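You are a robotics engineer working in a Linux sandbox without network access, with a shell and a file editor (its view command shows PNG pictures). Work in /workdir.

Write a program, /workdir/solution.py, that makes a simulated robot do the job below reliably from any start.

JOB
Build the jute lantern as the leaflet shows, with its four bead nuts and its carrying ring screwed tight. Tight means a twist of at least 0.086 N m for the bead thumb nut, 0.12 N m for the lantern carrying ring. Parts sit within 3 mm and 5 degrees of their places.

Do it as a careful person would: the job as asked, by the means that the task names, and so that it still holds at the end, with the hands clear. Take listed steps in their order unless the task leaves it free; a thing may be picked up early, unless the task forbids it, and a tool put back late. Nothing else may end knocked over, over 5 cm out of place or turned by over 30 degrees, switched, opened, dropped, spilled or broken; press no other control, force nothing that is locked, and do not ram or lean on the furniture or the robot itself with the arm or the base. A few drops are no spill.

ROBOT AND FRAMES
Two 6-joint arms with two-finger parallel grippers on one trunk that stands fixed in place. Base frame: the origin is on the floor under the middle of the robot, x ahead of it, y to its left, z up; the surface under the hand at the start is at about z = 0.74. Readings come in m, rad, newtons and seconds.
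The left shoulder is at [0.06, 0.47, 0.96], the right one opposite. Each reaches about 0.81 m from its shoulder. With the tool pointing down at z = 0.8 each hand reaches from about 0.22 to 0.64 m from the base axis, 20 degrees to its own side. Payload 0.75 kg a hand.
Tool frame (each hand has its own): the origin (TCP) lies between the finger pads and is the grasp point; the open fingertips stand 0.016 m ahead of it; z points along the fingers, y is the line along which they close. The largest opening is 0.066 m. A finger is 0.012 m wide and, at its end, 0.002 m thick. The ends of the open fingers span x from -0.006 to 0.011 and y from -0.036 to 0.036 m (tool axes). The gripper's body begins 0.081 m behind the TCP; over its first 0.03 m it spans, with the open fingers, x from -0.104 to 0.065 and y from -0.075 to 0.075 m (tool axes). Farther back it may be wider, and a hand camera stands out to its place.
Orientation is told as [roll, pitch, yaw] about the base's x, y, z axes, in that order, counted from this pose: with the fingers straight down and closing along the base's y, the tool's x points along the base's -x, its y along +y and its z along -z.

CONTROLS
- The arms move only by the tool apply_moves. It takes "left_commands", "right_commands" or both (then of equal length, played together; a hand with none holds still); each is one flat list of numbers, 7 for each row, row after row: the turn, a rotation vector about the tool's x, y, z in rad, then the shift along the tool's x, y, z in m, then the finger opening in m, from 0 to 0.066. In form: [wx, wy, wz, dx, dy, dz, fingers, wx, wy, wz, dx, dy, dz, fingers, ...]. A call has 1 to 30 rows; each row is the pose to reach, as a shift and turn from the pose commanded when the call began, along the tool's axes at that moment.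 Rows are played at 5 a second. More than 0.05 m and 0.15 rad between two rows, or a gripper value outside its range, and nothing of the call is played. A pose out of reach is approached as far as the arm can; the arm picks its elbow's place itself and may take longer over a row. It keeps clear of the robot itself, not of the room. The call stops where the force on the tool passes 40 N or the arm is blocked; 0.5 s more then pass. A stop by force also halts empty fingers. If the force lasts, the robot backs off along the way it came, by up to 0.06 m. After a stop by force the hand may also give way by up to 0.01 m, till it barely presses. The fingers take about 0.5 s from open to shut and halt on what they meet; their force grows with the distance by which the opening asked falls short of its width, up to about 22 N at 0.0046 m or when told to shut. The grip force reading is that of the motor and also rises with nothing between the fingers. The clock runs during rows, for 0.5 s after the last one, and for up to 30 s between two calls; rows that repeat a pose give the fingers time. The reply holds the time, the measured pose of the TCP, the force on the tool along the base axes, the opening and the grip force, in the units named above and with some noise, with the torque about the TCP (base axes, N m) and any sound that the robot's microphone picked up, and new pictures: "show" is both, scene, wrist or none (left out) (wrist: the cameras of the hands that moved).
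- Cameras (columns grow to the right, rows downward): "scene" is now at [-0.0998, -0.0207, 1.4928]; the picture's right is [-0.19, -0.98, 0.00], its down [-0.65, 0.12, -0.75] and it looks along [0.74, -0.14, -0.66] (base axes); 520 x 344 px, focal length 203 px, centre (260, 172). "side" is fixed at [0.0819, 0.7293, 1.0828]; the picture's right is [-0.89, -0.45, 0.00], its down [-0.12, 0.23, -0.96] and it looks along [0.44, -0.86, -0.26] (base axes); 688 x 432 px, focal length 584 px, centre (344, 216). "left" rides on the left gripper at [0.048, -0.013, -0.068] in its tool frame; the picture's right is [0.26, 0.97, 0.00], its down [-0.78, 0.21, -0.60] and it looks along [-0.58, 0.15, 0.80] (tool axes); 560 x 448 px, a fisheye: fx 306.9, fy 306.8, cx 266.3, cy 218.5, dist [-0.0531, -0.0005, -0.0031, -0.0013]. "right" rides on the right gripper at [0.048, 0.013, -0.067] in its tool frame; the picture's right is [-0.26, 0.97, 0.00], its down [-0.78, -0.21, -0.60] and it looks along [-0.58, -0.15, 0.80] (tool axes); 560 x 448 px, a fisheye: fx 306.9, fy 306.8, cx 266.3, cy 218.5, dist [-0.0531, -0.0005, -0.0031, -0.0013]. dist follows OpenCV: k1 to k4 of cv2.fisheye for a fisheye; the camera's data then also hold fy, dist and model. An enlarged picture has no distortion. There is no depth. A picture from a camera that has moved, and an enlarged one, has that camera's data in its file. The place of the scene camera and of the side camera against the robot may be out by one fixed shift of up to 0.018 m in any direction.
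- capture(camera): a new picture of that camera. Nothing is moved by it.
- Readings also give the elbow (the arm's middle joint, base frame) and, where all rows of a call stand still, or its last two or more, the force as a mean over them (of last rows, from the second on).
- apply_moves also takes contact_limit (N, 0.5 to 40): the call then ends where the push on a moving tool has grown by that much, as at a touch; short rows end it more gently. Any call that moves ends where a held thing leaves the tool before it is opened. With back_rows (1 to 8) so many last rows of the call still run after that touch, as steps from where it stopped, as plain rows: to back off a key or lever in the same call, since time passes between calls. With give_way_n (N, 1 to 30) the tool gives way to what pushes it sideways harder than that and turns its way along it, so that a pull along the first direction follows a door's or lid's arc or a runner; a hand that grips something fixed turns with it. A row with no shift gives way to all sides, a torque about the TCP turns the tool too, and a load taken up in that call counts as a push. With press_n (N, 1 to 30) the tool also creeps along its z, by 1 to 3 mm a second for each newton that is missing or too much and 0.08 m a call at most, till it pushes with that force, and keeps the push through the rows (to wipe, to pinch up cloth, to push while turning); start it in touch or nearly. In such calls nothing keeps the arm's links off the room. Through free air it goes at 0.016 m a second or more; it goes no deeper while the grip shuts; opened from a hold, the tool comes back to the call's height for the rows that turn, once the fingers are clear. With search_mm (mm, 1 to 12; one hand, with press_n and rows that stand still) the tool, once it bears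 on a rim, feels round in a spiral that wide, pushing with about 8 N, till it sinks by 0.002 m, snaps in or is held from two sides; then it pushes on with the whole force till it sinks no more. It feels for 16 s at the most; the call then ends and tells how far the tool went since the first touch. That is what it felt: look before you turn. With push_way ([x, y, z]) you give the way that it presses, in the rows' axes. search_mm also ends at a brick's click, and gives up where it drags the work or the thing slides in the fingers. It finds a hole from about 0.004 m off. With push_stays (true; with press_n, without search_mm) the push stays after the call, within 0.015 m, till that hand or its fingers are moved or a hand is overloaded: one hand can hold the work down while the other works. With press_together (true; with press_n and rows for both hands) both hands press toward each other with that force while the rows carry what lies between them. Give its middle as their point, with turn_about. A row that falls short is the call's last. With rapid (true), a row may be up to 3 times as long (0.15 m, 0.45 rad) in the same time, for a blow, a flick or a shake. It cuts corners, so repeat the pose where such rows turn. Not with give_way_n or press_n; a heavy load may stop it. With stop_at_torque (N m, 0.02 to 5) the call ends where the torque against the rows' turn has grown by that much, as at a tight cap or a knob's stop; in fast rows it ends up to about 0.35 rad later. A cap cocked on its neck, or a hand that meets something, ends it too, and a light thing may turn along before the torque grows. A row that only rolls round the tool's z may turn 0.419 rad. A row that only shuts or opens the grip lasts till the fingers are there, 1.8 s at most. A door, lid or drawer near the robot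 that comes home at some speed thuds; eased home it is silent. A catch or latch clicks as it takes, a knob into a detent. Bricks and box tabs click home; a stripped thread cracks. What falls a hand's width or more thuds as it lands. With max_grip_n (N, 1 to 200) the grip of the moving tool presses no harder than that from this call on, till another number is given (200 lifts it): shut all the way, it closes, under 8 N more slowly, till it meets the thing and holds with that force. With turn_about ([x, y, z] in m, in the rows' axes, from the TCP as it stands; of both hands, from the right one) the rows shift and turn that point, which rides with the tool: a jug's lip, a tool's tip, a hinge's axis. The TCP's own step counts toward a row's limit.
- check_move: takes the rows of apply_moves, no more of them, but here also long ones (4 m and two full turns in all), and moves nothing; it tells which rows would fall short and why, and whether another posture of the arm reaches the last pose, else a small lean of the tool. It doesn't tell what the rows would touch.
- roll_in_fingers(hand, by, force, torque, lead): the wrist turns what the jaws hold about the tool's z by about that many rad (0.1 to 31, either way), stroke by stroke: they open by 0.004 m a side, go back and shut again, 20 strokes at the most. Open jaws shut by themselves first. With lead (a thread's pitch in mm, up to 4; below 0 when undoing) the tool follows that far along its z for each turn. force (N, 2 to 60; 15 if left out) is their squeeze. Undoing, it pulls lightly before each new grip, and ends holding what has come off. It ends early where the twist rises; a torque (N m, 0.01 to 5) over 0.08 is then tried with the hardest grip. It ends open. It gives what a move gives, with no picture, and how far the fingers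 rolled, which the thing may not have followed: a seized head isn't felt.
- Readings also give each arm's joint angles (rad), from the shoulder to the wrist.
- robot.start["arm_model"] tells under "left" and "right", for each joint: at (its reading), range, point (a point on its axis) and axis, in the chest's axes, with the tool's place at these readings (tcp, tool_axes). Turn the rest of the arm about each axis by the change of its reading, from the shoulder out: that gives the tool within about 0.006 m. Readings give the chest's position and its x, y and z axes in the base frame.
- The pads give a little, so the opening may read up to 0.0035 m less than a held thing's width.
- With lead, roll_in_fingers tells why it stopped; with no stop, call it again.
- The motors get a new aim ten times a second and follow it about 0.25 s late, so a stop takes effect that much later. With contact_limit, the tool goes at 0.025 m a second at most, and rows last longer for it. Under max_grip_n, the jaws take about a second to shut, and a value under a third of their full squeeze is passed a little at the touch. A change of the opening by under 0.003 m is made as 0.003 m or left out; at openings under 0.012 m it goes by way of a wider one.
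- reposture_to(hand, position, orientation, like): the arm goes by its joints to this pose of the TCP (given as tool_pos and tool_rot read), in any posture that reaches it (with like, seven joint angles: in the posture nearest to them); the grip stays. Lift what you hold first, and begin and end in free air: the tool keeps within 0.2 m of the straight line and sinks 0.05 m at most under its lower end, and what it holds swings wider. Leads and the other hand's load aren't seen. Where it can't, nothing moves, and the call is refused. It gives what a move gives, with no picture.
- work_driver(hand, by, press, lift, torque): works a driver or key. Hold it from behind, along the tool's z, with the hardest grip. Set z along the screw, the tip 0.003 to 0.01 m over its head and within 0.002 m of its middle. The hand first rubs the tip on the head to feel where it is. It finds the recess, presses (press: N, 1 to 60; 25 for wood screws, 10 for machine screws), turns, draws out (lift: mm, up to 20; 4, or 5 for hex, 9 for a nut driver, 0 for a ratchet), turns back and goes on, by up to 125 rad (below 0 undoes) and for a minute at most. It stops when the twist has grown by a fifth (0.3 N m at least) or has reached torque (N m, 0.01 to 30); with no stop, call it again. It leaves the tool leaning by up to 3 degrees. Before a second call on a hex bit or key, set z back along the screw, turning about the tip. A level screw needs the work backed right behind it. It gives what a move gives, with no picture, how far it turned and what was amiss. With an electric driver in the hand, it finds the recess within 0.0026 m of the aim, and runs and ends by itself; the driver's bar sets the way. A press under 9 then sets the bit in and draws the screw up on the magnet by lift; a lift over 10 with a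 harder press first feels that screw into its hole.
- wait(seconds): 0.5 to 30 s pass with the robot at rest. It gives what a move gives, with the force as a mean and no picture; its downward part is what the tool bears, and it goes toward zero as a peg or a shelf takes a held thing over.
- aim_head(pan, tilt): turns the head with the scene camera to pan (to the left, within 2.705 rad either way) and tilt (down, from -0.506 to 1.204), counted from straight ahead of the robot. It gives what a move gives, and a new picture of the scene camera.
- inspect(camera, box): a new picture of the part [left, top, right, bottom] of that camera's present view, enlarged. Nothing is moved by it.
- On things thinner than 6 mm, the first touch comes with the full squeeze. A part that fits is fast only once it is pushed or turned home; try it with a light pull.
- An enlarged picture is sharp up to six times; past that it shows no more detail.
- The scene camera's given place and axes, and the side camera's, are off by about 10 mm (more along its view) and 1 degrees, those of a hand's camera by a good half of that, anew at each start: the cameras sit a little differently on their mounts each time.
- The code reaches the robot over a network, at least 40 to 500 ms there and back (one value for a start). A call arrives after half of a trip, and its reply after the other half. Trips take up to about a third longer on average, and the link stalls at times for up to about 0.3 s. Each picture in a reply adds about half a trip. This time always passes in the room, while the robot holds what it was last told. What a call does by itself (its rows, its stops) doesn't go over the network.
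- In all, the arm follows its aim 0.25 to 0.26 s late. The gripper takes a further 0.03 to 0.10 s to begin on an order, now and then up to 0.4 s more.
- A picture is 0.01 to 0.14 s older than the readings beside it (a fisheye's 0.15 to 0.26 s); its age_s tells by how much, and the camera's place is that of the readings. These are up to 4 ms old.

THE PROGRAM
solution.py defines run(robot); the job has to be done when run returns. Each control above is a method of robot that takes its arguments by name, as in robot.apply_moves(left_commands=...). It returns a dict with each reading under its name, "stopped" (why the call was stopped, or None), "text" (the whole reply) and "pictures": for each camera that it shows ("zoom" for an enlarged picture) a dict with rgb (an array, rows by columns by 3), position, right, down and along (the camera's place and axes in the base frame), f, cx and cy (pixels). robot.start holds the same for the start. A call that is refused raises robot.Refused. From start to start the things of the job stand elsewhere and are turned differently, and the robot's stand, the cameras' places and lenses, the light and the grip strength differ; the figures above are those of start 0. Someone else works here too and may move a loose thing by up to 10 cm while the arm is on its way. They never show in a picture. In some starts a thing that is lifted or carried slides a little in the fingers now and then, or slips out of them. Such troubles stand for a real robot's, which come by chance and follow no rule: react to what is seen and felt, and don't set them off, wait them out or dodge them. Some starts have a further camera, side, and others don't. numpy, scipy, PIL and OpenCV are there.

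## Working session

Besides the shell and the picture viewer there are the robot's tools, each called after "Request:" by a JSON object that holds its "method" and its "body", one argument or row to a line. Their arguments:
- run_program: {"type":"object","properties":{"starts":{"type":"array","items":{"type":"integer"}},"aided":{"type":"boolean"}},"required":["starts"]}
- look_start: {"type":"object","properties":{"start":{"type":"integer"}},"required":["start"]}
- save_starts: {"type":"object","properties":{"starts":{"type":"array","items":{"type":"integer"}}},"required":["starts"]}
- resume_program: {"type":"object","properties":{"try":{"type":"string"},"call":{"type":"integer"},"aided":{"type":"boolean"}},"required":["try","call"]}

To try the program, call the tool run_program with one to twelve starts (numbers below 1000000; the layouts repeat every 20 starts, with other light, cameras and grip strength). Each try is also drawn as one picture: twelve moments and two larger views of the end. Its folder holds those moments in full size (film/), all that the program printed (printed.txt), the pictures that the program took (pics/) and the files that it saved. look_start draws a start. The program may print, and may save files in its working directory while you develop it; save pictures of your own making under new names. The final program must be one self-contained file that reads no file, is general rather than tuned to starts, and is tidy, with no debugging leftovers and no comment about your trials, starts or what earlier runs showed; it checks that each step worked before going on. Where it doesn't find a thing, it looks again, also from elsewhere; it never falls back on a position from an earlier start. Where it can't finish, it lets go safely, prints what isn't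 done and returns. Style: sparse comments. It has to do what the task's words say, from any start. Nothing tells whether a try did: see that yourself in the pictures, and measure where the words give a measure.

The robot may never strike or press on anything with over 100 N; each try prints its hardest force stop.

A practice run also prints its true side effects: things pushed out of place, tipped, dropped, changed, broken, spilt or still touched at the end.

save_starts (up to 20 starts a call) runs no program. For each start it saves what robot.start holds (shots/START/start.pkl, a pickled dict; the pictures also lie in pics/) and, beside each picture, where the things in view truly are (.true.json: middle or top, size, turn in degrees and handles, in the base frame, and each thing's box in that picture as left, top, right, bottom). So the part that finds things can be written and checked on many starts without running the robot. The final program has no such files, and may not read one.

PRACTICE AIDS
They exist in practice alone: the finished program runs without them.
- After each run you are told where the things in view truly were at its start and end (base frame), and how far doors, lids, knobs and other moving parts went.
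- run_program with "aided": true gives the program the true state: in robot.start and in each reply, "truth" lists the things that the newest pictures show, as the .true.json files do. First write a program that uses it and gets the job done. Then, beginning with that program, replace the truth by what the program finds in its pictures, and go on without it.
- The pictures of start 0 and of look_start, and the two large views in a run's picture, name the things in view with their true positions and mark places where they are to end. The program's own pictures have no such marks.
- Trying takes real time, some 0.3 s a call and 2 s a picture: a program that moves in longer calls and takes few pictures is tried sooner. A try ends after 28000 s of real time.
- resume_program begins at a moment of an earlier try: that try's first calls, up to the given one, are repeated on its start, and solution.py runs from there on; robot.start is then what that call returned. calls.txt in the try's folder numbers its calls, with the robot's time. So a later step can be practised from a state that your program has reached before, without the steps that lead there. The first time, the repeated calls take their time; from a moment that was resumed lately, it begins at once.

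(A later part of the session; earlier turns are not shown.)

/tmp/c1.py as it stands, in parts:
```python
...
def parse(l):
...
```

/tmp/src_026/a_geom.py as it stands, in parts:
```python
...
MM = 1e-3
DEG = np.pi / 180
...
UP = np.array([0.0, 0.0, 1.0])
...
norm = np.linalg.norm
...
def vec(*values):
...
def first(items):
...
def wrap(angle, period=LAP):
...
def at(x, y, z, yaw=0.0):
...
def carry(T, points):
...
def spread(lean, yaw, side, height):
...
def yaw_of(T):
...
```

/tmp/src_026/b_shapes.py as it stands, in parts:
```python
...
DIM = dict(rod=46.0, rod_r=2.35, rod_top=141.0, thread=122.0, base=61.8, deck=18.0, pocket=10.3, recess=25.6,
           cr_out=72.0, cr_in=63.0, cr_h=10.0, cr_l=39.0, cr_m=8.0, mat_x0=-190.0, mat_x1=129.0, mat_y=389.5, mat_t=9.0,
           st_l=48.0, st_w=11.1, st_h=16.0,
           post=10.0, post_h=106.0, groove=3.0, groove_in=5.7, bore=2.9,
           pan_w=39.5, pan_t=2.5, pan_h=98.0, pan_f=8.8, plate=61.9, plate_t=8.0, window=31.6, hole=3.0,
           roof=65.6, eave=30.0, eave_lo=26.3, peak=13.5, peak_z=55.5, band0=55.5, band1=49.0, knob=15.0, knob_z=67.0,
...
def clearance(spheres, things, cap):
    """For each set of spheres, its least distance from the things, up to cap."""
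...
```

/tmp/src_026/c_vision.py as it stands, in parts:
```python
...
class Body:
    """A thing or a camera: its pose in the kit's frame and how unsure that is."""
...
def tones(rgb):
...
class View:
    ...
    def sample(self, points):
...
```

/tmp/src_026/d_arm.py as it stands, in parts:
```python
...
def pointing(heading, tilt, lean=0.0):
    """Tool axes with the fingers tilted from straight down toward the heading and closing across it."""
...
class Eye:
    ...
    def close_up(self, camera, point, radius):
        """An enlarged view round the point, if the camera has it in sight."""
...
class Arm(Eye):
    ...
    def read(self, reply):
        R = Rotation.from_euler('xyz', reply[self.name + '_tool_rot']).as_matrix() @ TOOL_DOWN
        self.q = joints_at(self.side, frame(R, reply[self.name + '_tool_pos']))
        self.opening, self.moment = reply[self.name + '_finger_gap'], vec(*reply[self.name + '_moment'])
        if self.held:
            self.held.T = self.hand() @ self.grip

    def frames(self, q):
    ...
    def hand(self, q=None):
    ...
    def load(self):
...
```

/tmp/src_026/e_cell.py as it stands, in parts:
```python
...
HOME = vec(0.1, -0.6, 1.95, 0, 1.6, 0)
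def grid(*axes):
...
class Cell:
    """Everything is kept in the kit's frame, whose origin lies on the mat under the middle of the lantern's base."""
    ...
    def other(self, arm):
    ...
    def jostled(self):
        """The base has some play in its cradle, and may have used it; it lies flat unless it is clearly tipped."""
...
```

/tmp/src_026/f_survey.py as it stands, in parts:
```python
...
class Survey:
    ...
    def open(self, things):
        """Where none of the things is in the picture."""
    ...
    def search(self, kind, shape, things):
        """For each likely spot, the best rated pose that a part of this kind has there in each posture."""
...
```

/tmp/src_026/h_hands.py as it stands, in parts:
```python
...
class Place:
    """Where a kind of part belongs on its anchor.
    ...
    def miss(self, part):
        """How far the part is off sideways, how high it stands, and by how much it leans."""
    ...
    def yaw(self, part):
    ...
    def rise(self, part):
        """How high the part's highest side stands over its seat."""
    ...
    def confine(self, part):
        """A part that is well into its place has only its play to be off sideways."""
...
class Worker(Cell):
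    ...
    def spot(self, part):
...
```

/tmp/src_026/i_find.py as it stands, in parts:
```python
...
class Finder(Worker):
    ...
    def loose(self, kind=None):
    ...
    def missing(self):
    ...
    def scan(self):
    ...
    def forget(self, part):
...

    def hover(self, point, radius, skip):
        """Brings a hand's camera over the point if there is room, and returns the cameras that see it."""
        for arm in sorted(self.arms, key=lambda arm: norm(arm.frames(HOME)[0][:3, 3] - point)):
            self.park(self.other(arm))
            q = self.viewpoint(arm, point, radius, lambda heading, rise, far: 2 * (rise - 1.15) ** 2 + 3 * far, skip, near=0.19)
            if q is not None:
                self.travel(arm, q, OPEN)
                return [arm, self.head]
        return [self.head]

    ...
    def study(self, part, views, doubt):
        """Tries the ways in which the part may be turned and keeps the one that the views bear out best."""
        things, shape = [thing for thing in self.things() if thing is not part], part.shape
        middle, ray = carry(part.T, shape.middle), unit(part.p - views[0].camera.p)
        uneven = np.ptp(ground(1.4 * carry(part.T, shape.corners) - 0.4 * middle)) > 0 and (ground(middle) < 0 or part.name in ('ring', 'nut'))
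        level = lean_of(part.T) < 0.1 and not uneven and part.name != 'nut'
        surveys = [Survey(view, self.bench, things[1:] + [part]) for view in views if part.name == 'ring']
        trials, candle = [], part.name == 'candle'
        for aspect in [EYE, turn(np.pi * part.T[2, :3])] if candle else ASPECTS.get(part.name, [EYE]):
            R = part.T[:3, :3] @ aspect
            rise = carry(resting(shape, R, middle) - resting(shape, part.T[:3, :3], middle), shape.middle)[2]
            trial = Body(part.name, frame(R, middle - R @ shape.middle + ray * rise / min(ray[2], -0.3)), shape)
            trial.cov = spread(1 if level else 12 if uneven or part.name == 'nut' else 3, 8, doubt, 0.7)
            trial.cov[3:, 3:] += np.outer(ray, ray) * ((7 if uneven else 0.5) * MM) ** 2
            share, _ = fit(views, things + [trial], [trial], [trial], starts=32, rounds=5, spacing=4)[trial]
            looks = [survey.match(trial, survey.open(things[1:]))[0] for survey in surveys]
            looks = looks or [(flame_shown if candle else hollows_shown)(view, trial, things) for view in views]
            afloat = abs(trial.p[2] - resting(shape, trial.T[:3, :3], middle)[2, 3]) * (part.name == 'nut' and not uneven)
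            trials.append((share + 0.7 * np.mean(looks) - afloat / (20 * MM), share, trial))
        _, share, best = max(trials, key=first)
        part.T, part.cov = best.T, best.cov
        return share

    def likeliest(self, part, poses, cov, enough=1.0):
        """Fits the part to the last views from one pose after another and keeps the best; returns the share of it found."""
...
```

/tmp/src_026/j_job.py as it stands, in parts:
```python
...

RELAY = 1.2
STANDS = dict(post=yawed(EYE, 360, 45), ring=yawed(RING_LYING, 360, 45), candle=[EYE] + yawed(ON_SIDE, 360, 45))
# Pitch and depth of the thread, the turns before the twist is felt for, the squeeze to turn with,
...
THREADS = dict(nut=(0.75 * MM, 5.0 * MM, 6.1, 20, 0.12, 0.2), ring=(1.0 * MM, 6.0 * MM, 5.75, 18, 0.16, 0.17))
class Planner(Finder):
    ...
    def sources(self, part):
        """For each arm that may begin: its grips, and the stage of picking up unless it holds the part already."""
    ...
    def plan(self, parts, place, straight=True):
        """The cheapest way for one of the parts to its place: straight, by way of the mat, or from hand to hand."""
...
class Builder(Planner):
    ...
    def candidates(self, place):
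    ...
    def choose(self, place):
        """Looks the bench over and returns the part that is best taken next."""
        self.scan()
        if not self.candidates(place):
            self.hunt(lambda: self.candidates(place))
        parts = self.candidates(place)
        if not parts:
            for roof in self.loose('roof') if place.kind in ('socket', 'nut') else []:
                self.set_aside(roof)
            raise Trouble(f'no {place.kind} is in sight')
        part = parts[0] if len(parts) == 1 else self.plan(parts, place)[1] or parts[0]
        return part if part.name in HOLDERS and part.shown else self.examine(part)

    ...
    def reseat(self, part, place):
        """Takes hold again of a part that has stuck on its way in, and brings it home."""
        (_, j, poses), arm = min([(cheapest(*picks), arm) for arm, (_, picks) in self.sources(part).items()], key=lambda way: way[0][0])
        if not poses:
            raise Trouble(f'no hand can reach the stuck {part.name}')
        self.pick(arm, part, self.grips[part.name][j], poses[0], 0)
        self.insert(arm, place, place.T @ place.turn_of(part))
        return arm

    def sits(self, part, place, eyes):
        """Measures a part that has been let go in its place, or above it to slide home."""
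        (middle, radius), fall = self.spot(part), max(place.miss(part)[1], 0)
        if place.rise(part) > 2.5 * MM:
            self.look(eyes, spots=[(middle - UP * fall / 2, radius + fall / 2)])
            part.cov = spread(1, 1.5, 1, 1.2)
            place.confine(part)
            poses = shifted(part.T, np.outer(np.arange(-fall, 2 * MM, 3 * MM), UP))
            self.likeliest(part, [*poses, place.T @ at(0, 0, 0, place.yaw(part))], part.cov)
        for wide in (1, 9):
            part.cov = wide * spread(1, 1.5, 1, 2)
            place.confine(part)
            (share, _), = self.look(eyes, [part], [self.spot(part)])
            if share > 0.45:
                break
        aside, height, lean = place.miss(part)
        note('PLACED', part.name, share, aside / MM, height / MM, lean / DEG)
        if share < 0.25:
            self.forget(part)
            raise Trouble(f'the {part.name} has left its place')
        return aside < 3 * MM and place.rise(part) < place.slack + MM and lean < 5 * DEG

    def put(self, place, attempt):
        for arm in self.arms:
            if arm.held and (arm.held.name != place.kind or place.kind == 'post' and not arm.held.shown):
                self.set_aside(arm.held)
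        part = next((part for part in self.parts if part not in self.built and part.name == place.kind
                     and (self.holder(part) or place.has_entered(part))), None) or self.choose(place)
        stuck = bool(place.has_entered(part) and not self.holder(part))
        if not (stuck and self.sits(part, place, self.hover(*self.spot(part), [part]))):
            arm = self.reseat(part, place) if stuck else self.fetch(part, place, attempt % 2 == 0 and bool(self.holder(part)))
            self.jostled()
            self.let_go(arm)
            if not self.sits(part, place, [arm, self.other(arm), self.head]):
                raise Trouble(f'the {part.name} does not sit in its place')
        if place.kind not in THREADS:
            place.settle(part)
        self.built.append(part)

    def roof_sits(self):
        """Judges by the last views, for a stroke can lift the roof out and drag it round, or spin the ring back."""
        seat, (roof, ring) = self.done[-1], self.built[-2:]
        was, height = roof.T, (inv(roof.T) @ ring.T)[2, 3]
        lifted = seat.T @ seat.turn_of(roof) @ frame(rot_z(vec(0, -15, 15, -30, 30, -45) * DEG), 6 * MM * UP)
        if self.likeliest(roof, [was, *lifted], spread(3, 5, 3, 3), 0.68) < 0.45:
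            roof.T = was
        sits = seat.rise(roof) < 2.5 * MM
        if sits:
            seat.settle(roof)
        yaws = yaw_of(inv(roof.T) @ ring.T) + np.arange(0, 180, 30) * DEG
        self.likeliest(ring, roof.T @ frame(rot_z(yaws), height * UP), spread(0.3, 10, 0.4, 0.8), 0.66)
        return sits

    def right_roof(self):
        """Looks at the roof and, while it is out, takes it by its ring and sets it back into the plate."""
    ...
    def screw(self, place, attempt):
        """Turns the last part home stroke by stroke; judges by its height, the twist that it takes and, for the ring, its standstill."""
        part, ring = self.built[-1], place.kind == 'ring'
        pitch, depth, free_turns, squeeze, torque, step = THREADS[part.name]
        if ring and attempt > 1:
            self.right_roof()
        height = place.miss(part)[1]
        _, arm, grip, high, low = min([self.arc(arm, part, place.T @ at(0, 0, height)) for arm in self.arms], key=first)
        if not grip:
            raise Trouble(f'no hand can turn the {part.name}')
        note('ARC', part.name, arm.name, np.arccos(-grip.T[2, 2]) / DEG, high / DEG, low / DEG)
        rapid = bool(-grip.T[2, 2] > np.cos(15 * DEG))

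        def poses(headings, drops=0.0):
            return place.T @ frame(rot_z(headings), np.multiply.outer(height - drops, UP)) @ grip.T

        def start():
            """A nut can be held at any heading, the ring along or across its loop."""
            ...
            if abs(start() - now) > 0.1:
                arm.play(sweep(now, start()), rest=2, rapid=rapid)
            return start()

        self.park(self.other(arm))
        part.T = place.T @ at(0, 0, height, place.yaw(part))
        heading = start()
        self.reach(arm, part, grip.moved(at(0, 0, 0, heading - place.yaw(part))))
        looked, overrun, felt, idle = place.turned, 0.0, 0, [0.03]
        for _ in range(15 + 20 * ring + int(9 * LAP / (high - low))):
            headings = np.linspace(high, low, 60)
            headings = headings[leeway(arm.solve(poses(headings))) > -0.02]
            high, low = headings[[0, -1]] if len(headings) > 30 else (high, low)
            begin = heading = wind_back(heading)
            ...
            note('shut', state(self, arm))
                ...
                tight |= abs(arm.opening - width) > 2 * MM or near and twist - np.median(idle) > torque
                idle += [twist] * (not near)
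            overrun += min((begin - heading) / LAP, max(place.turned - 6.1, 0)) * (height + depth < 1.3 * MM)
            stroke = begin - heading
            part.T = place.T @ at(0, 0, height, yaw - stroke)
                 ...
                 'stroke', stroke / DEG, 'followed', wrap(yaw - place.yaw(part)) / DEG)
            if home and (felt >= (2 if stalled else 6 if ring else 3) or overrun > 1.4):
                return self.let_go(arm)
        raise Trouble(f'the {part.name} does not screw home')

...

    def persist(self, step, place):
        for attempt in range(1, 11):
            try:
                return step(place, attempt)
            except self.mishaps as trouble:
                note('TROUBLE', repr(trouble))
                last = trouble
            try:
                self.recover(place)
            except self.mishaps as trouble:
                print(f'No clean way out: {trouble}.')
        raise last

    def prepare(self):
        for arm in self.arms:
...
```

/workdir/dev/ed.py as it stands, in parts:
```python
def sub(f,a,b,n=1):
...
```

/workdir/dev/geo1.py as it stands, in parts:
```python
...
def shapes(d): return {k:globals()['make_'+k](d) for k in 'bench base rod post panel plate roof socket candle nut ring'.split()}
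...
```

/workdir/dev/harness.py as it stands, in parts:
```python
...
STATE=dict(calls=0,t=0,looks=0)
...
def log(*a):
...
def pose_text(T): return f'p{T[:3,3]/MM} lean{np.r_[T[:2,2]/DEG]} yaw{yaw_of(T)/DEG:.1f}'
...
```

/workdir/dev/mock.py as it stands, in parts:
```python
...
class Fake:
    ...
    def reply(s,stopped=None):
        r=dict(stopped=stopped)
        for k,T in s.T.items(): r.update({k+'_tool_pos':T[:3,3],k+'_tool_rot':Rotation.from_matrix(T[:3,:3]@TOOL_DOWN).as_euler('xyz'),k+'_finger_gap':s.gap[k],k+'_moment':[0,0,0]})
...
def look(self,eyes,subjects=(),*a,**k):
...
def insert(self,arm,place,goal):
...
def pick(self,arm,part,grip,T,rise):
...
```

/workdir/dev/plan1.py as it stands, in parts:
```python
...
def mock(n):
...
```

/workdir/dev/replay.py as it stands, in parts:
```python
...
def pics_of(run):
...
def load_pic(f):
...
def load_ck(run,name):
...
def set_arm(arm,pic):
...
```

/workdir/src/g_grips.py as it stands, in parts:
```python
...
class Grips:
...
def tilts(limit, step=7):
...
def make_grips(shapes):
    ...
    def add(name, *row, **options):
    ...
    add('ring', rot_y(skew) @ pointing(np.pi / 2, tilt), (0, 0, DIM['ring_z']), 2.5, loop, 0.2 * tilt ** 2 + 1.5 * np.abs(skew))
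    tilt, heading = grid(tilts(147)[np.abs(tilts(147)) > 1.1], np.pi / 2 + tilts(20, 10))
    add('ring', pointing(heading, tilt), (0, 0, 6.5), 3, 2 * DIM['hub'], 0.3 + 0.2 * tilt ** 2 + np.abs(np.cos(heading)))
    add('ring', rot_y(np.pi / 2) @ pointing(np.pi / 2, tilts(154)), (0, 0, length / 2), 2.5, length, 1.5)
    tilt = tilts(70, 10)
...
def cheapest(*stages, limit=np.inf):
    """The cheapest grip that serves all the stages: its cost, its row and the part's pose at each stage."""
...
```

```bash
cd /workdir; ls runs/026_start202 | grep -v ck_; cat > /tmp/nuty.py <<'E'
import re,numpy as np
T={202:([(388,-141,80),(400,-68,150),(388,50,169),(421,-295,177)],[(602,1,-3),(600,-91,76),(508,-90,78),(510,2,55)],(555,-45)),
201:([(356,261,158),(368,-42,-43),(380,180,96),(347,-162,-97)],[(602,1,123)],(555,-45)),
215:([(319,-101,-73),(334,138,-166),(306,-172,-63),(330,21,29)],[(460,2,-92),(551,-91,145),(459,-90,137),(552,1,75)],(505,-45)),
217:([(381,198,106),(274,-68,-133),(279,-194,-140),(294,-235,1)],[(502,51,-161),(410,52,-45),(408,-40,24),(500,-41,101)],(455,5)),
208:([(355,-161,-115),(376,32,67),(425,-182,46),(377,-444,-105)],[(508,-140,64),(600,-141,-35),(601,-49,-49),(509,-48,172)],(555,-95)),
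216:([(356,-33,101),(470,87,-6),(425,-102,169),(384,76,-162)],[(509,-190,-55),(510,-98,-3),(602,-99,-178),(601,-191,103)],(555,-145)),
207:([(453,-291,126),(445,-336,-44),(317,-257,58),(336,34,64)],[(460,-148,55),(552,-149,-174),(459,-240,95),(551,-241,-118)],(505,-195)),
200:([(337,-248,143),(323,111,65),(307,-171,49),(339,-104,103)],[(552,1,-101),(460,3,30),(458,-89,172),(550,-91,43)],(505,-45)),
203:([(372,-277,-65),(340,-331,-97),(319,-79,161),(433,-415,-87)],[(552,-149,-160),(551,-241,-85),(459,-240,-56),(460,-148,-3)],(505,-195)),
210:([(282,-54,174),(376,-350,25),(383,-424,162),(343,-447,36)],[(411,-148,-146),(502,-241,129),(410,-240,-160),(503,-149,155)],(455,-195))}
for s,(a,b,B) in T.items():
    txt=open(f'runs/026_start{s}/log.txt').read(); out=[]
    for blk in re.split(r'STEP \d+ ',txt):
        if not blk.startswith('nut') or 'STROKE' not in blk: continue
        P=lambda t:[(np.array(m[0].split(),float),float(m[1])) for m in re.findall(r'\]     nut \S+ p\[(.*?)\] lean.*?yaw(\S+)',t)]
        p0,y0=P(blk[:blk.index('grip nut')])[-1]; p1,y1=P(blk[:blk.index('PLACED')])[-1]
        t0=min(a,key=lambda t:np.hypot(t[0]-B[0]-p0[0],t[1]-B[1]-p0[1])); t1=min(b,key=lambda t:np.hypot(t[0]-B[0]-p1[0],t[1]-B[1]-p1[1]))
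        m=re.search(r'ARC nut (\w)\w* (\S+) (\S+) (\S+)',blk)
        out.append(f"{m[1]}@{float(m[2]):.0f}/{float(m[3])-float(m[4]):.0f} g{blk.count('grip nut')} z{p0[2]:.0f}: {(t0[2]+y1-y0-t1[2]+180)%360-180:.0f}")
    print(s,*out,sep=' | ')
E
python3 /tmp/nuty.py; grep -n "def yaw_of" -A4 src/a_geom.py; grep -n "def pose_text" -A4 dev/harness.py
```

```text
calls.txt
film
film.png
log.txt
looks
pics
printed.txt
servo.pkl
solution.py
202 | l@50/52 g1 z8: 24 | r@40/100 g1 z7: 13 | r@40/112 g1 z8: 17 | r@20/160 g1 z8: 16
201 | l@40/36 g2 z8: 18
215 | l@40/84 g1 z8: 13 | r@30/128 g1 z8: 19 | r@30/132 g1 z7: 21 | r@0/212 g1 z3: 24
217 | l@30/144 g1 z8: 27 | r@30/128 g1 z7: 35 | l@0/212 g1 z8: 32 | r@0/212 g1 z8: 16
208 | r@40/72 g1 z8: 21 | r@30/108 g1 z8: 13 | r@30/124 g1 z8: 22 | r@0/216 g1 z3: 31
216 | r@40/104 g1 z7: 17 | r@30/140 g1 z8: 20 | r@10/152 g1 z8: 12 | r@0/216 g1 z4: 36
207 | r@20/152 g1 z7: 25 | r@0/216 g1 z8: 16 | r@0/212 g1 z7: 26 | r@0/212 g1 z8: 23
200 | l@40/92 g1 z7: 18 | r@30/128 g1 z7: 15 | l@30/140 g1 z7: 21 | r@0/216 g1 z3: 42
203 | r@20/164 g1 z8: 20 | r@0/216 g1 z7: 17 | r@0/212 g1 z8: 20 | r@0/216 g1 z9: 22
210 | r@0/216 g1 z8: 16 | r@0/216 g1 z7: 16 | r@0/216 g1 z7: 5 | r@0/216 g1 z8: 7
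140:def yaw_of(T):
141-    return float(np.arctan2(T[1, 0] - T[0, 1], T[0, 0] + T[1, 1]))
142-
143-
144-def circle(n, phase=0.0):
33:def pose_text(T): return f'p{T[:3,3]/MM} lean{np.r_[T[:2,2]/DEG]} yaw{yaw_of(T)/DEG:.1f}'
34-_look=Cell.look
35-def look(self,eyes,subjects=(),*a,**k):
36-    before=[e.camera().T for e in eyes]; was=[s.T for s in subjects]; t=time.process_time()
37-    r=_look(self,eyes,subjects,*a,**k); STATE['looks']+=1; n=STATE['looks']
```

```bash
cd /workdir; export OPENBLAS_NUM_THREADS=1; python3 - <<'E'
exec(open('dev/ed.py').read())
J='src/j_job.py'
sub(J,"""        if self.likeliest(roof, [was, *lifted], spread(3, 5, 3, 3), 0.68) < 0.45:
            roof.T = was
""","""        share = self.likeliest(roof, [was, *lifted], spread(3, 5, 3, 3), 0.68)
        moved = norm(carry(roof.T, roof.shape.corners) - carry(was, roof.shape.corners), axis=1).max()
        if share < 0.45 or seat.rise(roof) < 2.5 * MM and moved < 4 * MM:
            roof.T = was
""")
sub(J,"""        for wide in (1, 9):
            part.cov = wide * spread(1, 1.5, 1, 2)
            place.confine(part)
            (share, _), = self.look(eyes, [part], [self.spot(part)])
            if share > 0.45:
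                break
""","""        for wide in (1, 9):
            part.cov = wide * spread(1, 1.5, 1, 2)
            if wide == 1 or part.name != 'nut':
                place.confine(part)
            (share, _), = self.look(eyes, [part], [self.spot(part)])
            if share > (0.6 if part.name == 'nut' else 0.45):
                break
""")
sub(J,"""        \"\"\"Takes hold again of a part that has stuck on its way in, and brings it home.\"\"\"
""","""        \"\"\"Takes hold again of a part that has stuck on its way in, and brings it home; a jammed nut is lifted off first.\"\"\"
""")
sub(J,"""        self.pick(arm, part, self.grips[part.name][j], poses[0], 0)
""","""        self.pick(arm, part, self.grips[part.name][j], poses[0], 0.022 * (part.name == 'nut' and not place.turned))
""")
sub(J,"""        part, ring = self.built[-1], place.kind == 'ring'
        pitch, depth, free_turns, squeeze, torque, step = THREADS[part.name]
        if ring and attempt > 1:
            self.right_roof()
        height = place.miss(part)[1]
""","""        ring = place.kind == 'ring'
        pitch, depth, free_turns, squeeze, torque, step = THREADS[place.kind]
        if attempt > 1 and ring:
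            self.right_roof()
        elif attempt > 1:
            del self.built[len(self.done):]
            self.put(place, attempt)
        part = self.built[-1]
        height = place.miss(part)[1]
""")
sub(J,"""        if not (stuck and self.sits(part, place, self.hover(*self.spot(part), [part]))):
""","""        if not (stuck and self.sits(part, place, self.hover(*self.spot(part), [part]))):
            place.turned *= stuck
""")
sub(J,"""        self.scan()
        if not self.candidates(place):
""","""        self.scan()
        if place.kind == 'nut':
            self.search_plate()
        if not self.candidates(place):
""")
sub(J,"""        looked, overrun, felt, idle = place.turned, 0.0, 0, [0.03]
""","""        looked, overrun, felt, idle, peak = place.turned, 0.0, 0, [0.03], 0.0
""")
sub(J,"""                idle += [twist] * (not near)
""","""                idle += [twist] * (not near)
                peak = max(peak, near * (twist - np.median(idle)))
""")
sub(J,"""            if home and (felt >= (2 if stalled else 6 if ring else 3) or overrun > 1.4):
""","""            if home and (felt >= (2 if stalled else 6 if ring else 5 if high - low < 1.2 else 3) or overrun > 1.4):
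                print(f'The {part.name} is home after {place.turned:.1f} turns; the twist rose by {peak:.2f} N m.')
""")
sub(J,"""                note('TROUBLE', repr(trouble))
""","""                note('TROUBLE', repr(trouble))
                print(f'Setback with the {place.kind}: {trouble}.')
""")
I='src/i_find.py'
sub(I,"""    def hover(self, point, radius, skip):
""","""    def search_plate(self):
        \"\"\"Looks for a stray nut on top of the lantern.\"\"\"
        for nut in self.loose('nut'):
            if nut.p[2] > 0.1:
                self.forget(nut)
        if 'nut' not in self.missing():
            return
        marks = np.arange(-60, 61, 2)
        points = np.c_[tuple(grid(marks, marks, [126 + DIM['bead_h']]))] * MM
        self.look([self.head], spots=[(0.12 * UP, 0.1)])
        red = tones(self.views[0].sample(points))[:, 1] > 0.55
        red = cv2.blur(red.reshape(len(marks), -1).astype(np.float32), (9, 9)).ravel()
        red *= (np.abs(points[:, :2]).max(1) > DIM['window'] * MM) & (clearance(np.insert(points, 3, 0, 1)[:, None], self.built, 0.01) > 5 * MM)
        nut = Body('nut', at(*points[red.argmax()]), self.shapes['nut'])
        if red.max() > 0.6 and self.study(nut, self.head.close_up(self.head.pose, *self.spot(nut)), 3) > 0.6:
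            self.parts.append(nut)
        note('PLATE', red.max(), nut in self.parts, pose_text(nut.T))

    def hover(self, point, radius, skip):
""")
sub(I,"""* (part.name == 'nut' and not uneven)""","""* (part.name == 'nut' and not uneven and middle[2] < 0.1)""")
sub('src/g_grips.py',"""    tilt, heading = grid(tilts(147)[np.abs(tilts(147)) > 1.1], np.pi / 2 + tilts(20, 10))
    add('ring', pointing(heading, tilt), (0, 0, 6.5), 3, 2 * DIM['hub'], 0.3 + 0.2 * tilt ** 2 + np.abs(np.cos(heading)))
""","""    tilt, heading, past = grid(tilts(147)[np.abs(tilts(147)) > 1.1], np.pi / 2 + tilts(20, 10), [5.5, 3])
    add('ring', pointing(heading, tilt), (0, 0, 6.5), past, 2 * DIM['hub'],
        0.2 + 0.3 * (past < 4) + 0.2 * tilt ** 2 + np.abs(np.cos(heading)))
""")
E
cat > /tmp/t_plate.py <<'E'
exec(open('/workdir/dev/replay.py').read())
import shutil
run='026_start201'; pics=pics_of(run); w=load_ck(run,'12')
note=lambda *a:print(*a)
log=lambda *a:None
class R:
    class Refused(Exception): pass
    def __init__(s,ns): s.ns=list(ns)
    def inspect(s,camera,box): return dict(pictures=dict(zoom=load_pic(pics[s.ns.pop(0)])))
    def capture(s,camera): return dict(pictures={camera:load_pic(pics[s.ns.pop(0)])})
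def use(ns):
    r=R(ns)
    for o in [w,w.head,*w.arms]: o.robot=r
Cell.look=_look
nut=min(w.loose('nut'),key=lambda p:norm(p.p-vec(-.208,-.117,0))); w.forget(nut)
print([ (n,os.path.basename(f)) for n,f in pics.items() if n>1550])
for n in (1556,1450,1449):
    use([n,n]); w.search_plate()
for p in w.loose('nut'):
    if p.p[2]>.1: w.forget(p)
# sits
w.parts.append(nut); nut.T=at(.0472,-.04525,.1402,-164.8*DEG)
set_arm(w.arms[0],load_pic(pics[1491])); set_arm(w.arms[1],load_pic(pics[1493])); w.arms[0].opening=.048; w.arms[1].opening=.016
place=Place('nut',w.base,(46,-46,139),[9.5],slack=1.5)
use(range(1491,1501)); w.jostled(); print(w.sits(nut,place,[*w.arms,w.head]),pose_text(nut.T))
print([(a.name,cheapest(*p)[:2]) for a,(g,p) in w.sources(nut).items()])
nut.T=at(.013,-.043,.1337); print(w.plan([nut],place)[0])
E
python3 /tmp/t_plate.py & python3 dev/mock.py --ring 0 1 2 3 7 8 10 11 15 17; wait
```

```text
The ring is home after 6.1 turns; the twist rose by 0.00 N m.
0 523s cpu1 | rin: picR0.4 insR0.2 arcR124@40 523s
The ring is home after 6.1 turns; the twist rose by 0.00 N m.
1 522s cpu1 | rin: picR0.3 insR0.2 arcR92@40 522s
[(1551, '1615_zoom.png'), (1552, '1616_zoom.png'), (1554, '1618_right.png'), (1555, '1619_zoom.png'), (1556, '1620_zoom.png')]
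PLATE 0.962963 True p[ 12.59 -43.24 133.79] lean[1.24 0.13] yaw-0.0
PLATE 0.67901236 True p[-29.88  18.   136.55] lean[  0.82 -56.96] yaw0.7
PLATE 0.69135803 False p[-32.73  -4.08 136.41] lean[ 49.12 -29.42] yaw59.1
PLACED nut 0.7919546961784363 3.658864894120588 0.32001003114959237 2.2770797265819036
False p[ 44.53 -42.63 139.33] lean[-2.22 -0.51] yaw-164.7
[('right', (np.float64(0.31030484794777724), 6)), ('left', (inf, None))]
PLAN nut 1.1727031179744698 pick right
1.1727031179744698
The ring is home after 6.1 turns; the twist rose by 0.00 N m.
2 521s cpu1 | rin: picR0.9 insR0.7 arcR92@40 521s
The ring is home after 6.1 turns; the twist rose by 0.00 N m.
3 308s cpu1 | rin: picR0.9 insR0.7 arcR212@0 308s
The ring is home after 6.1 turns; the twist rose by 0.00 N m.
7 308s cpu1 | rin: picR0.9 insR0.7 arcR212@0 308s
The ring is home after 6.1 turns; the twist rose by 0.00 N m.
8 524s cpu2 | rin: picR0.8 insR0.7 arcR116@40 524s
The ring is home after 6.1 turns; the twist rose by 0.00 N m.
10 313s cpu1 | rin: picR0.4 insR0.2 arcR216@0 313s
The ring is home after 6.1 turns; the twist rose by 0.00 N m.
11 312s cpu2 | rin: picR0.9 insR0.7 arcR216@0 312s
The ring is home after 6.1 turns; the twist rose by 0.00 N m.
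15 522s cpu1 | rin: picR1.4 insR0.9 arcR124@40 522s
The ring is home after 6.1 turns; the twist rose by 0.00 N m.
17 520s cpu1 | rin: picR1.3 insR0.7 arcL128@40 520s
```

```bash
cd /workdir; export OPENBLAS_NUM_THREADS=1; python3 - <<'E'
exec(open('dev/ed.py').read())
I='src/i_find.py'
sub(I,"""        red *= (np.abs(points[:, :2]).max(1) > DIM['window'] * MM) & (clearance(np.insert(points, 3, 0, 1)[:, None], self.built, 0.01) > 5 * MM)
""","""        red *= np.abs(points[:, :2]).max(1) > (DIM['window'] + 3) * MM
        red *= clearance(np.insert(points, 3, 0, 1)[:, None], self.built, 0.01) > 5 * MM
""")
sub(I,"red.max() > 0.6 and","red.max() > 0.8 and")
E
cat > /tmp/t_plate2.py <<'E'
exec(open('/tmp/t_plate.py').read().split("nut=min")[0])
for s in (200,202,203,207,208,210,211,215,216,217,219):
    run=f'026_start{s}'; pics=pics_of(run); out=[]
    note=lambda *a:out.append(f'{a[1]:.2f}{"!" if a[2] else ""}')
    for k in ('12','14'):
        w=load_ck(run,k); n0=int(glob.glob(f'runs/{run}/ck_{k}_*')[0].split('_')[-1][:-4])
        for p in w.loose('nut'): w.forget(p)
        for n in [n for n in pics if n>n0][:2]:
            use([n,n]); w.search_plate()
    print(s,*out)
E
python3 /tmp/t_plate2.py & (python3 dev/mock3.py | tail -8 | cut -c1-200; python3 dev/mock2.py ring 5 16 | grep -v "is home" | cut -c1-160); wait
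```

```text
5 [ -99. -329.   14.] picR0.9 insR0.7  cpu1
6 [-110. -293.   14.] picR0.9 insR0.7  cpu1
7 [-174. -201.   14.] picR1.0 insR0.7  cpu1
8 [ -26. -457.    5.] picR0.9 insR0.7  cpu1
9 [  10. -438.    5.] picR0.9 insR0.7  cpu1
10 [-188. -378.    5.] picR1.0 insR0.3  cpu0
11 [ 185. -359.    5.] picR1.1 insR0.6  cpu1
12 [-220. -243.   14.] picR0.7 insR0.7  cpu1
13 [  15. -233.   14.] picR0.9 insR0.7  cpu1
14 [  45. -442.    5.] picR0.9 insR0.7  cpu1
15 [-156. -413.    5.] picR2.1 insR1.1  cpu1
16 [-101. -307.   14.] picR0.9 insR0.7  cpu1
17 [  53. -297.   14.] picR1.0 insR0.6  cpu1
18 [ -39. -406.    5.] picR2.1 insR1.3  cpu1
19 [  -1. -268.   14.] picR0.9 insR0.7  cpu1
20 [-177. -350.   14.] picR0.9 insR0.7  cpu1
Traceback (most recent call last):
  File "/tmp/t_plate2.py", line 6, in <module>
    w=load_ck(run,k); n0=int(glob.glob(f'runs/{run}/ck_{k}_*')[0].split('_')[-1][:-4])
                         ~~~^^^^^^^^^^^^^^^^^^^^^^^^^^^^^^^^^^^^^^^^^^^^^^^^^^^^^^^^^^
ValueError: invalid literal for int() with base 10: '1873.0'
```

```bash
cd /workdir; for s in 200 201 202 208 215; do grep -B4 -A1 "socket is not where" runs/026_start$s/log.txt | cut -c1-170; done; grep -B4 -A1 "ring is not where" runs/026_start217/log.txt | cut -c1-170; cat src/a_geom.py | head -30; python3 tools/build.py /tmp/final.py; python3 -m pyflakes /tmp/final.py 2>&1 | head; grep -n "note\|state(\|pose_text\| U\b" /tmp/final.py; awk 'length>150' /tmp/final.py | wc -l; grep -c "#" /tmp/final.py
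```

```text
[100 181s]     socket 0.80/365 p[-159.48   30.06   -0.38] lean[-0.35  0.29] yaw-60.0 d [-0.29 -0.35  0.    0.52  0.06 -0.38]
[100 181s] PLAN socket 2.39 pick right
[106 214s] look20 q=0.66 r[ 0.18  0.11  0.05 -1.22  0.85  0.8 ] base [ 0.03  0.34 -0.1 ] 0.1s
[106 214s]     socket 0.06/319 p[-157.67   30.31   -0.23] lean[-0.31  0.29] yaw84.0 d [-0.    0.03 -0.    1.81  0.26  0.16]
[106 214s] TROUBLE Trouble('the socket is not where it was')
[107 214s] look21 q=0.80 s[ 0.   -0.   -0.   -0.06  0.   -0.03] base [ 0.09 -0.09 -0.01] 0.0s
[101 136s]     socket 0.83/372 p[-131.86   60.61   -0.24] lean[-0.37  0.32] yaw-66.0 d [-0.32 -0.37  0.   -1.86  0.61 -0.24]
[101 136s] PLAN socket 3.66 pick right
[107 163s] look20 q=0.73 r[ 0.13  0.02  0.   -0.61  0.84  0.75] base [-0.06  0.29 -0.05] 0.1s
[107 163s]     socket 0.08/332 p[-130.57   61.64   -0.13] lean[-0.43  0.49] yaw78.0 d [-0.17 -0.06 -0.01  1.29  1.03  0.11]
[107 163s] TROUBLE Trouble('the socket is not where it was')
[108 163s] look21 q=0.80 s[-0.    0.   -0.    0.01 -0.    0.03] base [0.47 0.16 0.38] 0.0s
[100 174s]     socket 0.83/364 p[-128.48   27.51   -0.46] lean[-0.39  0.28] yaw-54.0 d [-0.28 -0.39  0.01  1.52 -2.49 -0.46]
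[100 174s] PLAN socket 2.76 pick right
[106 202s] look20 q=0.80 r[-0.01 -0.05  0.   -0.23  0.28  0.34] base [-0.02  0.35 -0.1 ] 0.1s
[106 202s]     socket 0.03/328 p[-128.56   25.36   -0.97] lean[-0.45  0.28] yaw78.0 d [ 0.   -0.06  0.   -0.08 -2.15 -0.51]
[106 202s] TROUBLE Trouble('the socket is not where it was')
[107 202s] look21 q=0.77 s[-0.   -0.   -0.   -0.06  0.05 -0.  ] base [0.37 0.86 0.26] 0.1s
[78 123s] EXAMINED socket p[-124.46  258.13   -0.61] lean[-0.46  0.03] yaw0.0
[78 123s] PLAN socket 4.29 pick left
[81 139s] look16 q=0.75 l[-0.    0.05  0.09 -0.9   0.22  0.55] base [ 0.04  0.19 -0.11] 0.1s
[81 139s]     socket 0.07/369 p[-124.55  254.87    0.56] lean[-0.35  0.32] yaw-96.0 d [-0.29  0.11 -0.02 -0.09 -3.26  1.17]
[81 139s] TROUBLE Trouble('the socket is not where it was')
[82 139s] look17 q=0.77 s[-0.   -0.   -0.   -0.06  0.13 -0.04] base [-0.1  -0.03  0.04] 0.0s
[87 131s] EXAMINED socket p[-78.75 278.23  -0.29] lean[-0.59 -0.03] yaw-0.1
[87 131s] PLAN socket 4.09 pick left
[91 154s] look18 q=0.82 l[ 0.01  0.05 -0.01 -0.09  0.76  0.39] base [ 0.03  0.17 -0.06] 0.1s
[91 154s]     socket 0.04/338 p[-75.98 278.6   -0.49] lean[-0.5   0.08] yaw-162.1 d [-0.11  0.09 -0.01  2.77  0.37 -0.2 ]
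[91 154s] TROUBLE Trouble('the socket is not where it was')
[92 154s] look19 q=0.76 s[-0.   -0.   -0.   -0.1   0.09 -0.07] base [-0.05 -0.12 -0.03] 0.0s
[1488 2863s] look206 q=0.76 s[ 0.    0.    0.    0.01  0.01 -0.07] base [0.04 1.15 0.67] 0.1s
[1493 2873s] look207 q=0.74 r[-0.02 -0.02 -0.01 -0.02 -0.11 -0.09] s[ 0.02  0.01  0.    0.06 -0.07 -0.08] base [-0.    1.11  0.64] 0.1s
[1493 2873s] GONE ring [ 143.81 -321.38    5.44] 1.00 0.73
[1494 2873s] FOUND ring 0.55 0.67 1.00 p[ 145.27 -352.37    2.07] lean[-26.81  50.42] yaw-144.1
[1494 2873s] TROUBLE Trouble('the ring is not where it was')
[1495 2873s] look208 q=0.79 s[-0.   -0.   -0.    0.02 -0.   -0.01] base [-0.08  0.47  1.03] 0.1s
"""Builds the jute lantern: finds the kit, plans tilted grasps, and seats each part under the cameras."""
import copy
import itertools
from contextlib import suppress
from functools import partial

import cv2
import numpy as np
from scipy.sparse.csgraph import dijkstra
from scipy.spatial import ConvexHull
from scipy.spatial.transform import Rotation

MM = 1e-3
DEG = np.pi / 180
LAP = 2 * np.pi
UP = np.array([0.0, 0.0, 1.0])
EYE = np.eye(3)
norm = np.linalg.norm


class Trouble(Exception):
    """A step did not work out."""


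class Stopped(Trouble):
    """The robot ended a move early."""


# ---------------------------------------------------------------- geometry

2523 lines
python3.13: No module named pyflakes
0
19
```

```bash
cd /workdir; export OPENBLAS_NUM_THREADS=1; python3 - <<'E'
exec(open('dev/ed.py').read())
sub('src/d_arm.py',"""        if self.held:
            self.held.T = self.hand() @ self.grip
""","""        self.time = reply['time_s']
        if self.held:
            self.held.T = self.hand() @ self.grip
""")
sub('src/j_job.py',"""    def persist(self, step, place):
        for attempt in range(1, 11):
""","""    def now(self):
        return max(arm.time for arm in self.arms)

    def persist(self, step, place):
        deadline = self.now() + PATIENCE
        for attempt in range(1, 11):
""")
sub('src/j_job.py',"""                print(f'No clean way out: {trouble}.')
""","""                print(f'No clean way out: {trouble}.')
            if self.now() > deadline:
                break
""")
sub('src/j_job.py',"""RELAY = 1.2
""","""# The cost of a change of grip, and the seconds after which a step is not tried again.
RELAY, PATIENCE = 1.2, 1200
""")
sub('dev/mock.py',"r=dict(stopped=stopped)","r=dict(stopped=stopped,time_s=STATE['t'])")
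E
grep -n "time_s" dev/harness.py | head -3; python3 -c "
import pickle; print(pickle.load(open('/workdir/shots/0/start.pkl','rb'))['time_s'])"
sed -i "s/n0=int(.*$/n0=int([l for l in open(f'runs\/{run}\/log.txt') if l.strip().endswith('CHECKPOINT '+k)][0][1:].split()[0])/" /tmp/t_plate2.py
(python3 /tmp/t_plate2.py;  python3 dev/mock3.py 1 3 | cut -c1-200) & python3 dev/mock.py 4 | tail -1 | fold -w 250; wait
python3 tools/build.py /tmp/final.py; python3 - <<'E'
import ast,re,collections,builtins
t=open('/tmp/final.py').read(); tree=ast.parse(t); words=collections.Counter(re.findall(r'\w+',t))
names=set()
for n in ast.walk(tree):
    if isinstance(n,(ast.FunctionDef,ast.ClassDef)): names.add(n.name)
    if isinstance(n,ast.Name) and isinstance(n.ctx,ast.Store): names.add(n.id)
    if isinstance(n,ast.alias): names.add(n.asname or n.name)
    if isinstance(n,ast.arg): names.add(n.arg)
    if isinstance(n,ast.ExceptHandler) and n.name: names.add(n.name)
    if isinstance(n,ast.Attribute) and isinstance(n.ctx,ast.Store): names.add(n.attr)
print('once',[n for n in names if words[n]==1])
print('undefined',{n.id for n in ast.walk(tree) if isinstance(n,ast.Name) and n.id not in names and not hasattr(builtins,n.id)})
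g={}; exec(t,g); print('DIM unused',[k for k in g['DIM'] if words[k]==1])
E
grep -n "#" /tmp/final.py
```

```text
26:            if 'time_s' in r: STATE['t']=r['time_s']
30:                if k not in('capture','inspect','aim_head') and not line.startswith(('left','right','time_s','chest','head','stopped')) and line.strip(): log('TEXT',line[:200])
82:    t=robot.start['time_s']
0.0
200 0.46 0.44 0.67 0.69
202 0.42 0.42 0.56 0.58
203 0.49 0.48 0.72 0.69
207 0.49 0.48 0.67 0.67
208 0.60 0.59 0.60 0.59
210 0.40 0.38 0.69 0.64
211 0.37 0.37 0.52 0.52
215 0.44 0.44 0.59 0.60
216 0.56 0.54 0.67 0.68
217 0.35 0.35 0.59 0.59
219 0.49 0.49 0.72 0.69
1 ok10.0/44s ok10.0/38s ok10.0/46s ok10.0/41s ok10.0/51s ok10.0/46s ok10.0/47s ok10.0/45s 0.2
3 ok10.0/40s ok10.0/47s ok10.0/43s ok10.0/41s ok10.0/42s ok10.0/46s ok10.0/40s ok10.0/40s 0.2
4 2487s cpu48 | soc: picL2.7 tip6w50@0 setL2.5 picR1.0 tip10w50@0 insR0.8 | can: picR0.8 tip21w38@6 insR0.2 | pos: picR0.6 tip88w20@28 insR0.6 | pos: picR0.1 tip62w20@7 insR0.1 | pos: picR0.2 tip77w20@14 insR0.1 | pos: picR0.2 tip63w20@21 insR0.1 | p
an: picR0.1 tip73w5@14 insR0.1 | pan: picL0.6 tip86w5@35 insL0.6 | pan: picR0.1 tip73w5@14 insR0.1 | pan: picL2.1 tip75w5@56 hanL2.1 tip85w5@21 insR0.2 | pla: picL0.9 tip-3w30@28 insL0.2 | nut: picR1.0 insR0.1 arcR140@30 322s | nut: picR0.6 insR0.1 a
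rcR212@0 233s | nut: picR0.6 insR0.1 arcR216@0 217s | nut: picR0.6 insR0.1 arcR216@0 219s | roo: picR0.0 tip58w30@7 insR0.0 | rin: picR0.8 insR0.7 arcR156@10 396s
2531 lines
once ['run', '__getitem__', 'turned_about', '__add__']
undefined set()
DIM unused []
29:# ---------------------------------------------------------------- geometry
149:# ---------------------------------------------------------------- shapes (given in mm)
151:# Log brightness, red-green and yellow-blue of each surface, and how far its hue may stray.
270:# The stands, pegs and strips that are fixed to the mat.
524:# ---------------------------------------------------------------- matching shapes to pictures
785:# ---------------------------------------------------------------- the arms
792:# Spread of the joints' zero points, of the arm's footing and of the tool's seat, which the cameras then measure.
1024:# ---------------------------------------------------------------- the workplace: routes and looks
1224:# ---------------------------------------------------------------- what lies on the bench
1227:# The range of brightness, red-green and yellow-blue in which each surface shows; other surfaces may look like anything.
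1371:# ---------------------------------------------------------------- grips, and the choice among them
1464:# The turns that leave a part as it is; some may also be taken up the other way round.
1514:# ---------------------------------------------------------------- basic skills
1517:# The parts that give in a grip, and the squeeze to hold them with.
1817:# ---------------------------------------------------------------- finding things
1983:        # Glare may hide a part's colours and still leave its outline.
2069:# ---------------------------------------------------------------- the job
2071:# The cost of a change of grip, and the seconds after which a step is not tried again.
2074:# Pitch and depth of the thread, the turns before the twist is felt for, the squeeze to turn with,
2075:# the rise in twist that shows the part tight, and the step between readings of the twist.
```

```bash
cd /workdir; grep -n "turned_about" -A6 src/a_geom.py; grep -ln "turned_about" dev/*.py; python3 - <<'E'
import re
t=open('src/a_geom.py').read()
t=re.sub(r'def turned_about\(.*?\n\n\n','',t,1,flags=re.S)
open('src/a_geom.py','w').write(t)
E
diff /tmp/src_026/a_geom.py src/a_geom.py; python3 tools/build.py solution.py; python3 -c "import solution; print(solution.run)"; rm -rf /tmp/src_027 __pycache__; cp -r src /tmp/src_027; diff /tmp/src_026/j_job.py src/j_job.py
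```

```text
128:def turned_about(T, R, point):
129-    return frame(R, point - R @ point) @ T
130-
131-
132-def spread(lean, yaw, side, height):
133-    return np.diag(vec(lean * DEG, lean * DEG, yaw * DEG, side * MM, side * MM, height * MM) ** 2)
134-
128,131d127
< def turned_about(T, R, point):
<     return frame(R, point - R @ point) @ T
< 
< 
2527 lines
<function run at 0x7fbd90e2fd80>
4c4,5
< RELAY = 1.2
---
> # The cost of a change of grip, and the seconds after which a step is not tried again.
> RELAY, PATIENCE = 1.2, 1200
156a158,159
>         if place.kind == 'nut':
>             self.search_plate()
202c205
<         """Takes hold again of a part that has stuck on its way in, and brings it home."""
---
>         """Takes hold again of a part that has stuck on its way in, and brings it home; a jammed nut is lifted off first."""
206c209
<         self.pick(arm, part, self.grips[part.name][j], poses[0], 0)
---
>         self.pick(arm, part, self.grips[part.name][j], poses[0], 0.022 * (part.name == 'nut' and not place.turned))
221c224,225
<             place.confine(part)
---
>             if wide == 1 or part.name != 'nut':
>                 place.confine(part)
223c227
<             if share > 0.45:
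---
>             if share > (0.6 if part.name == 'nut' else 0.45):
239a244
>             place.turned *= stuck
254c259,261
<         if self.likeliest(roof, [was, *lifted], spread(3, 5, 3, 3), 0.68) < 0.45:
---
>         share = self.likeliest(roof, [was, *lifted], spread(3, 5, 3, 3), 0.68)
>         moved = norm(carry(roof.T, roof.shape.corners) - carry(was, roof.shape.corners), axis=1).max()
>         if share < 0.45 or seat.rise(roof) < 2.5 * MM and moved < 4 * MM:
289,291c296,298
<         part, ring = self.built[-1], place.kind == 'ring'
<         pitch, depth, free_turns, squeeze, torque, step = THREADS[part.name]
<         if ring and attempt > 1:
---
>         ring = place.kind == 'ring'
>         pitch, depth, free_turns, squeeze, torque, step = THREADS[place.kind]
>         if attempt > 1 and ring:
292a300,303
>         elif attempt > 1:
>             del self.built[len(self.done):]
>             self.put(place, attempt)
>         part = self.built[-1]
323c334
<         looked, overrun, felt, idle = place.turned, 0.0, 0, [0.03]
---
>         looked, overrun, felt, idle, peak = place.turned, 0.0, 0, [0.03], 0.0
347a359
>                 peak = max(peak, near * (twist - np.median(idle)))
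365c377,378
<             if home and (felt >= (2 if stalled else 6 if ring else 3) or overrun > 1.4):
---
>             if home and (felt >= (2 if stalled else 6 if ring else 5 if high - low < 1.2 else 3) or overrun > 1.4):
>                 print(f'The {part.name} is home after {place.turned:.1f} turns; the twist rose by {peak:.2f} N m.')
383a397,399
>     def now(self):
>         return max(arm.time for arm in self.arms)
> 
384a401
>         deadline = self.now() + PATIENCE
389a407
>                 print(f'Setback with the {place.kind}: {trouble}.')
394a413,414
>             if self.now() > deadline:
>                 break<stdin>:3: DeprecationWarning: 'count' is passed as positional argument
```

```bash
cd /workdir; export OPENBLAS_NUM_THREADS=1; cat > /tmp/t_roof.py <<'E'
exec(open('/tmp/t_plate.py').read().split("nut=min")[0])
note=lambda *a:None
import re
for s in sys.argv[1:]:
    run=f'026_start{s}'; pics=pics_of(run); w=load_ck(run,'16'); roof=w.built[-1]
    place=Place('ring', roof, (0, 0, DIM['knob_z'] + 6.4), [3.6], guides=[roof], slack=1.0)
    for p in w.loose('ring'): w.forget(p)
    L=open(f'runs/{run}/log.txt').read().split('ARC ring ')[1].split('\n'); arm=w.arms[L[0].startswith('left')]
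    w.other(arm).q=HOME; arm.opening=.057
    ring=Body('ring',place.T,w.shapes['ring']); w.parts.append(ring); w.built.append(ring); out=[]; last=0
    for i,l in enumerate(L):
        if ' look' in l and ' s[' in l and 'likeliest roof' in ''.join(L[i+2:i+3]):
            n=int(l[1:].split()[0]); m=re.search(r'p\[(.*?)\].*yaw(\S+) d \[(.*)\]',L[i+1]); p=np.array(m[1].split(),float); d=np.array(m[3].split(),float)
            ring.T=place.T@at(0,0,(p[2]-d[5])*MM-place.T[2,3],(float(m[2])-d[2])*DEG-yaw_of(place.T))
            use([n-2,n-1,n]); set_arm(arm,load_pic(pics[n-2])); tight='tight True' in L[i+4]
            ring.cov=spread(.3,18 if tight else 6,.4,.8); w.jostled(); w.look([arm,w.head],[ring],[w.spot(ring)],starts=48 if tight else 12)
            ok=w.roof_sits(); f=wrap(last-place.yaw(ring))/DEG; last=place.yaw(ring)
            out.append(f"[{'' if ok else 'LIFT '}h{place.miss(ring)[1]/MM+6:.1f} f{f:.0f}/{float(L[i+4].split()[-1]):.0f}]")
    print(s,len(out),'LIFT' in ''.join(out),*out[-12:],'base',pose_text(w.base.T),'roof',pose_text(roof.T),'ring',pose_text(ring.T))
E
python3 /tmp/t_roof.py 208 215 210 & python3 /tmp/t_roof.py 217 202 219; wait
```

```text
Traceback (most recent call last):
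  File "/tmp/t_roof.py", line 15, in <module>
    use([n-2,n-1,n]); set_arm(arm,load_pic(pics[n-2])); tight='tight True' in L[i+4]
                                           ~~~~^^^^^
KeyError: 1989
Traceback (most recent call last):
  File "/tmp/t_roof.py", line 15, in <module>
    use([n-2,n-1,n]); set_arm(arm,load_pic(pics[n-2])); tight='tight True' in L[i+4]
                                           ~~~~^^^^^
KeyError: 1584
```

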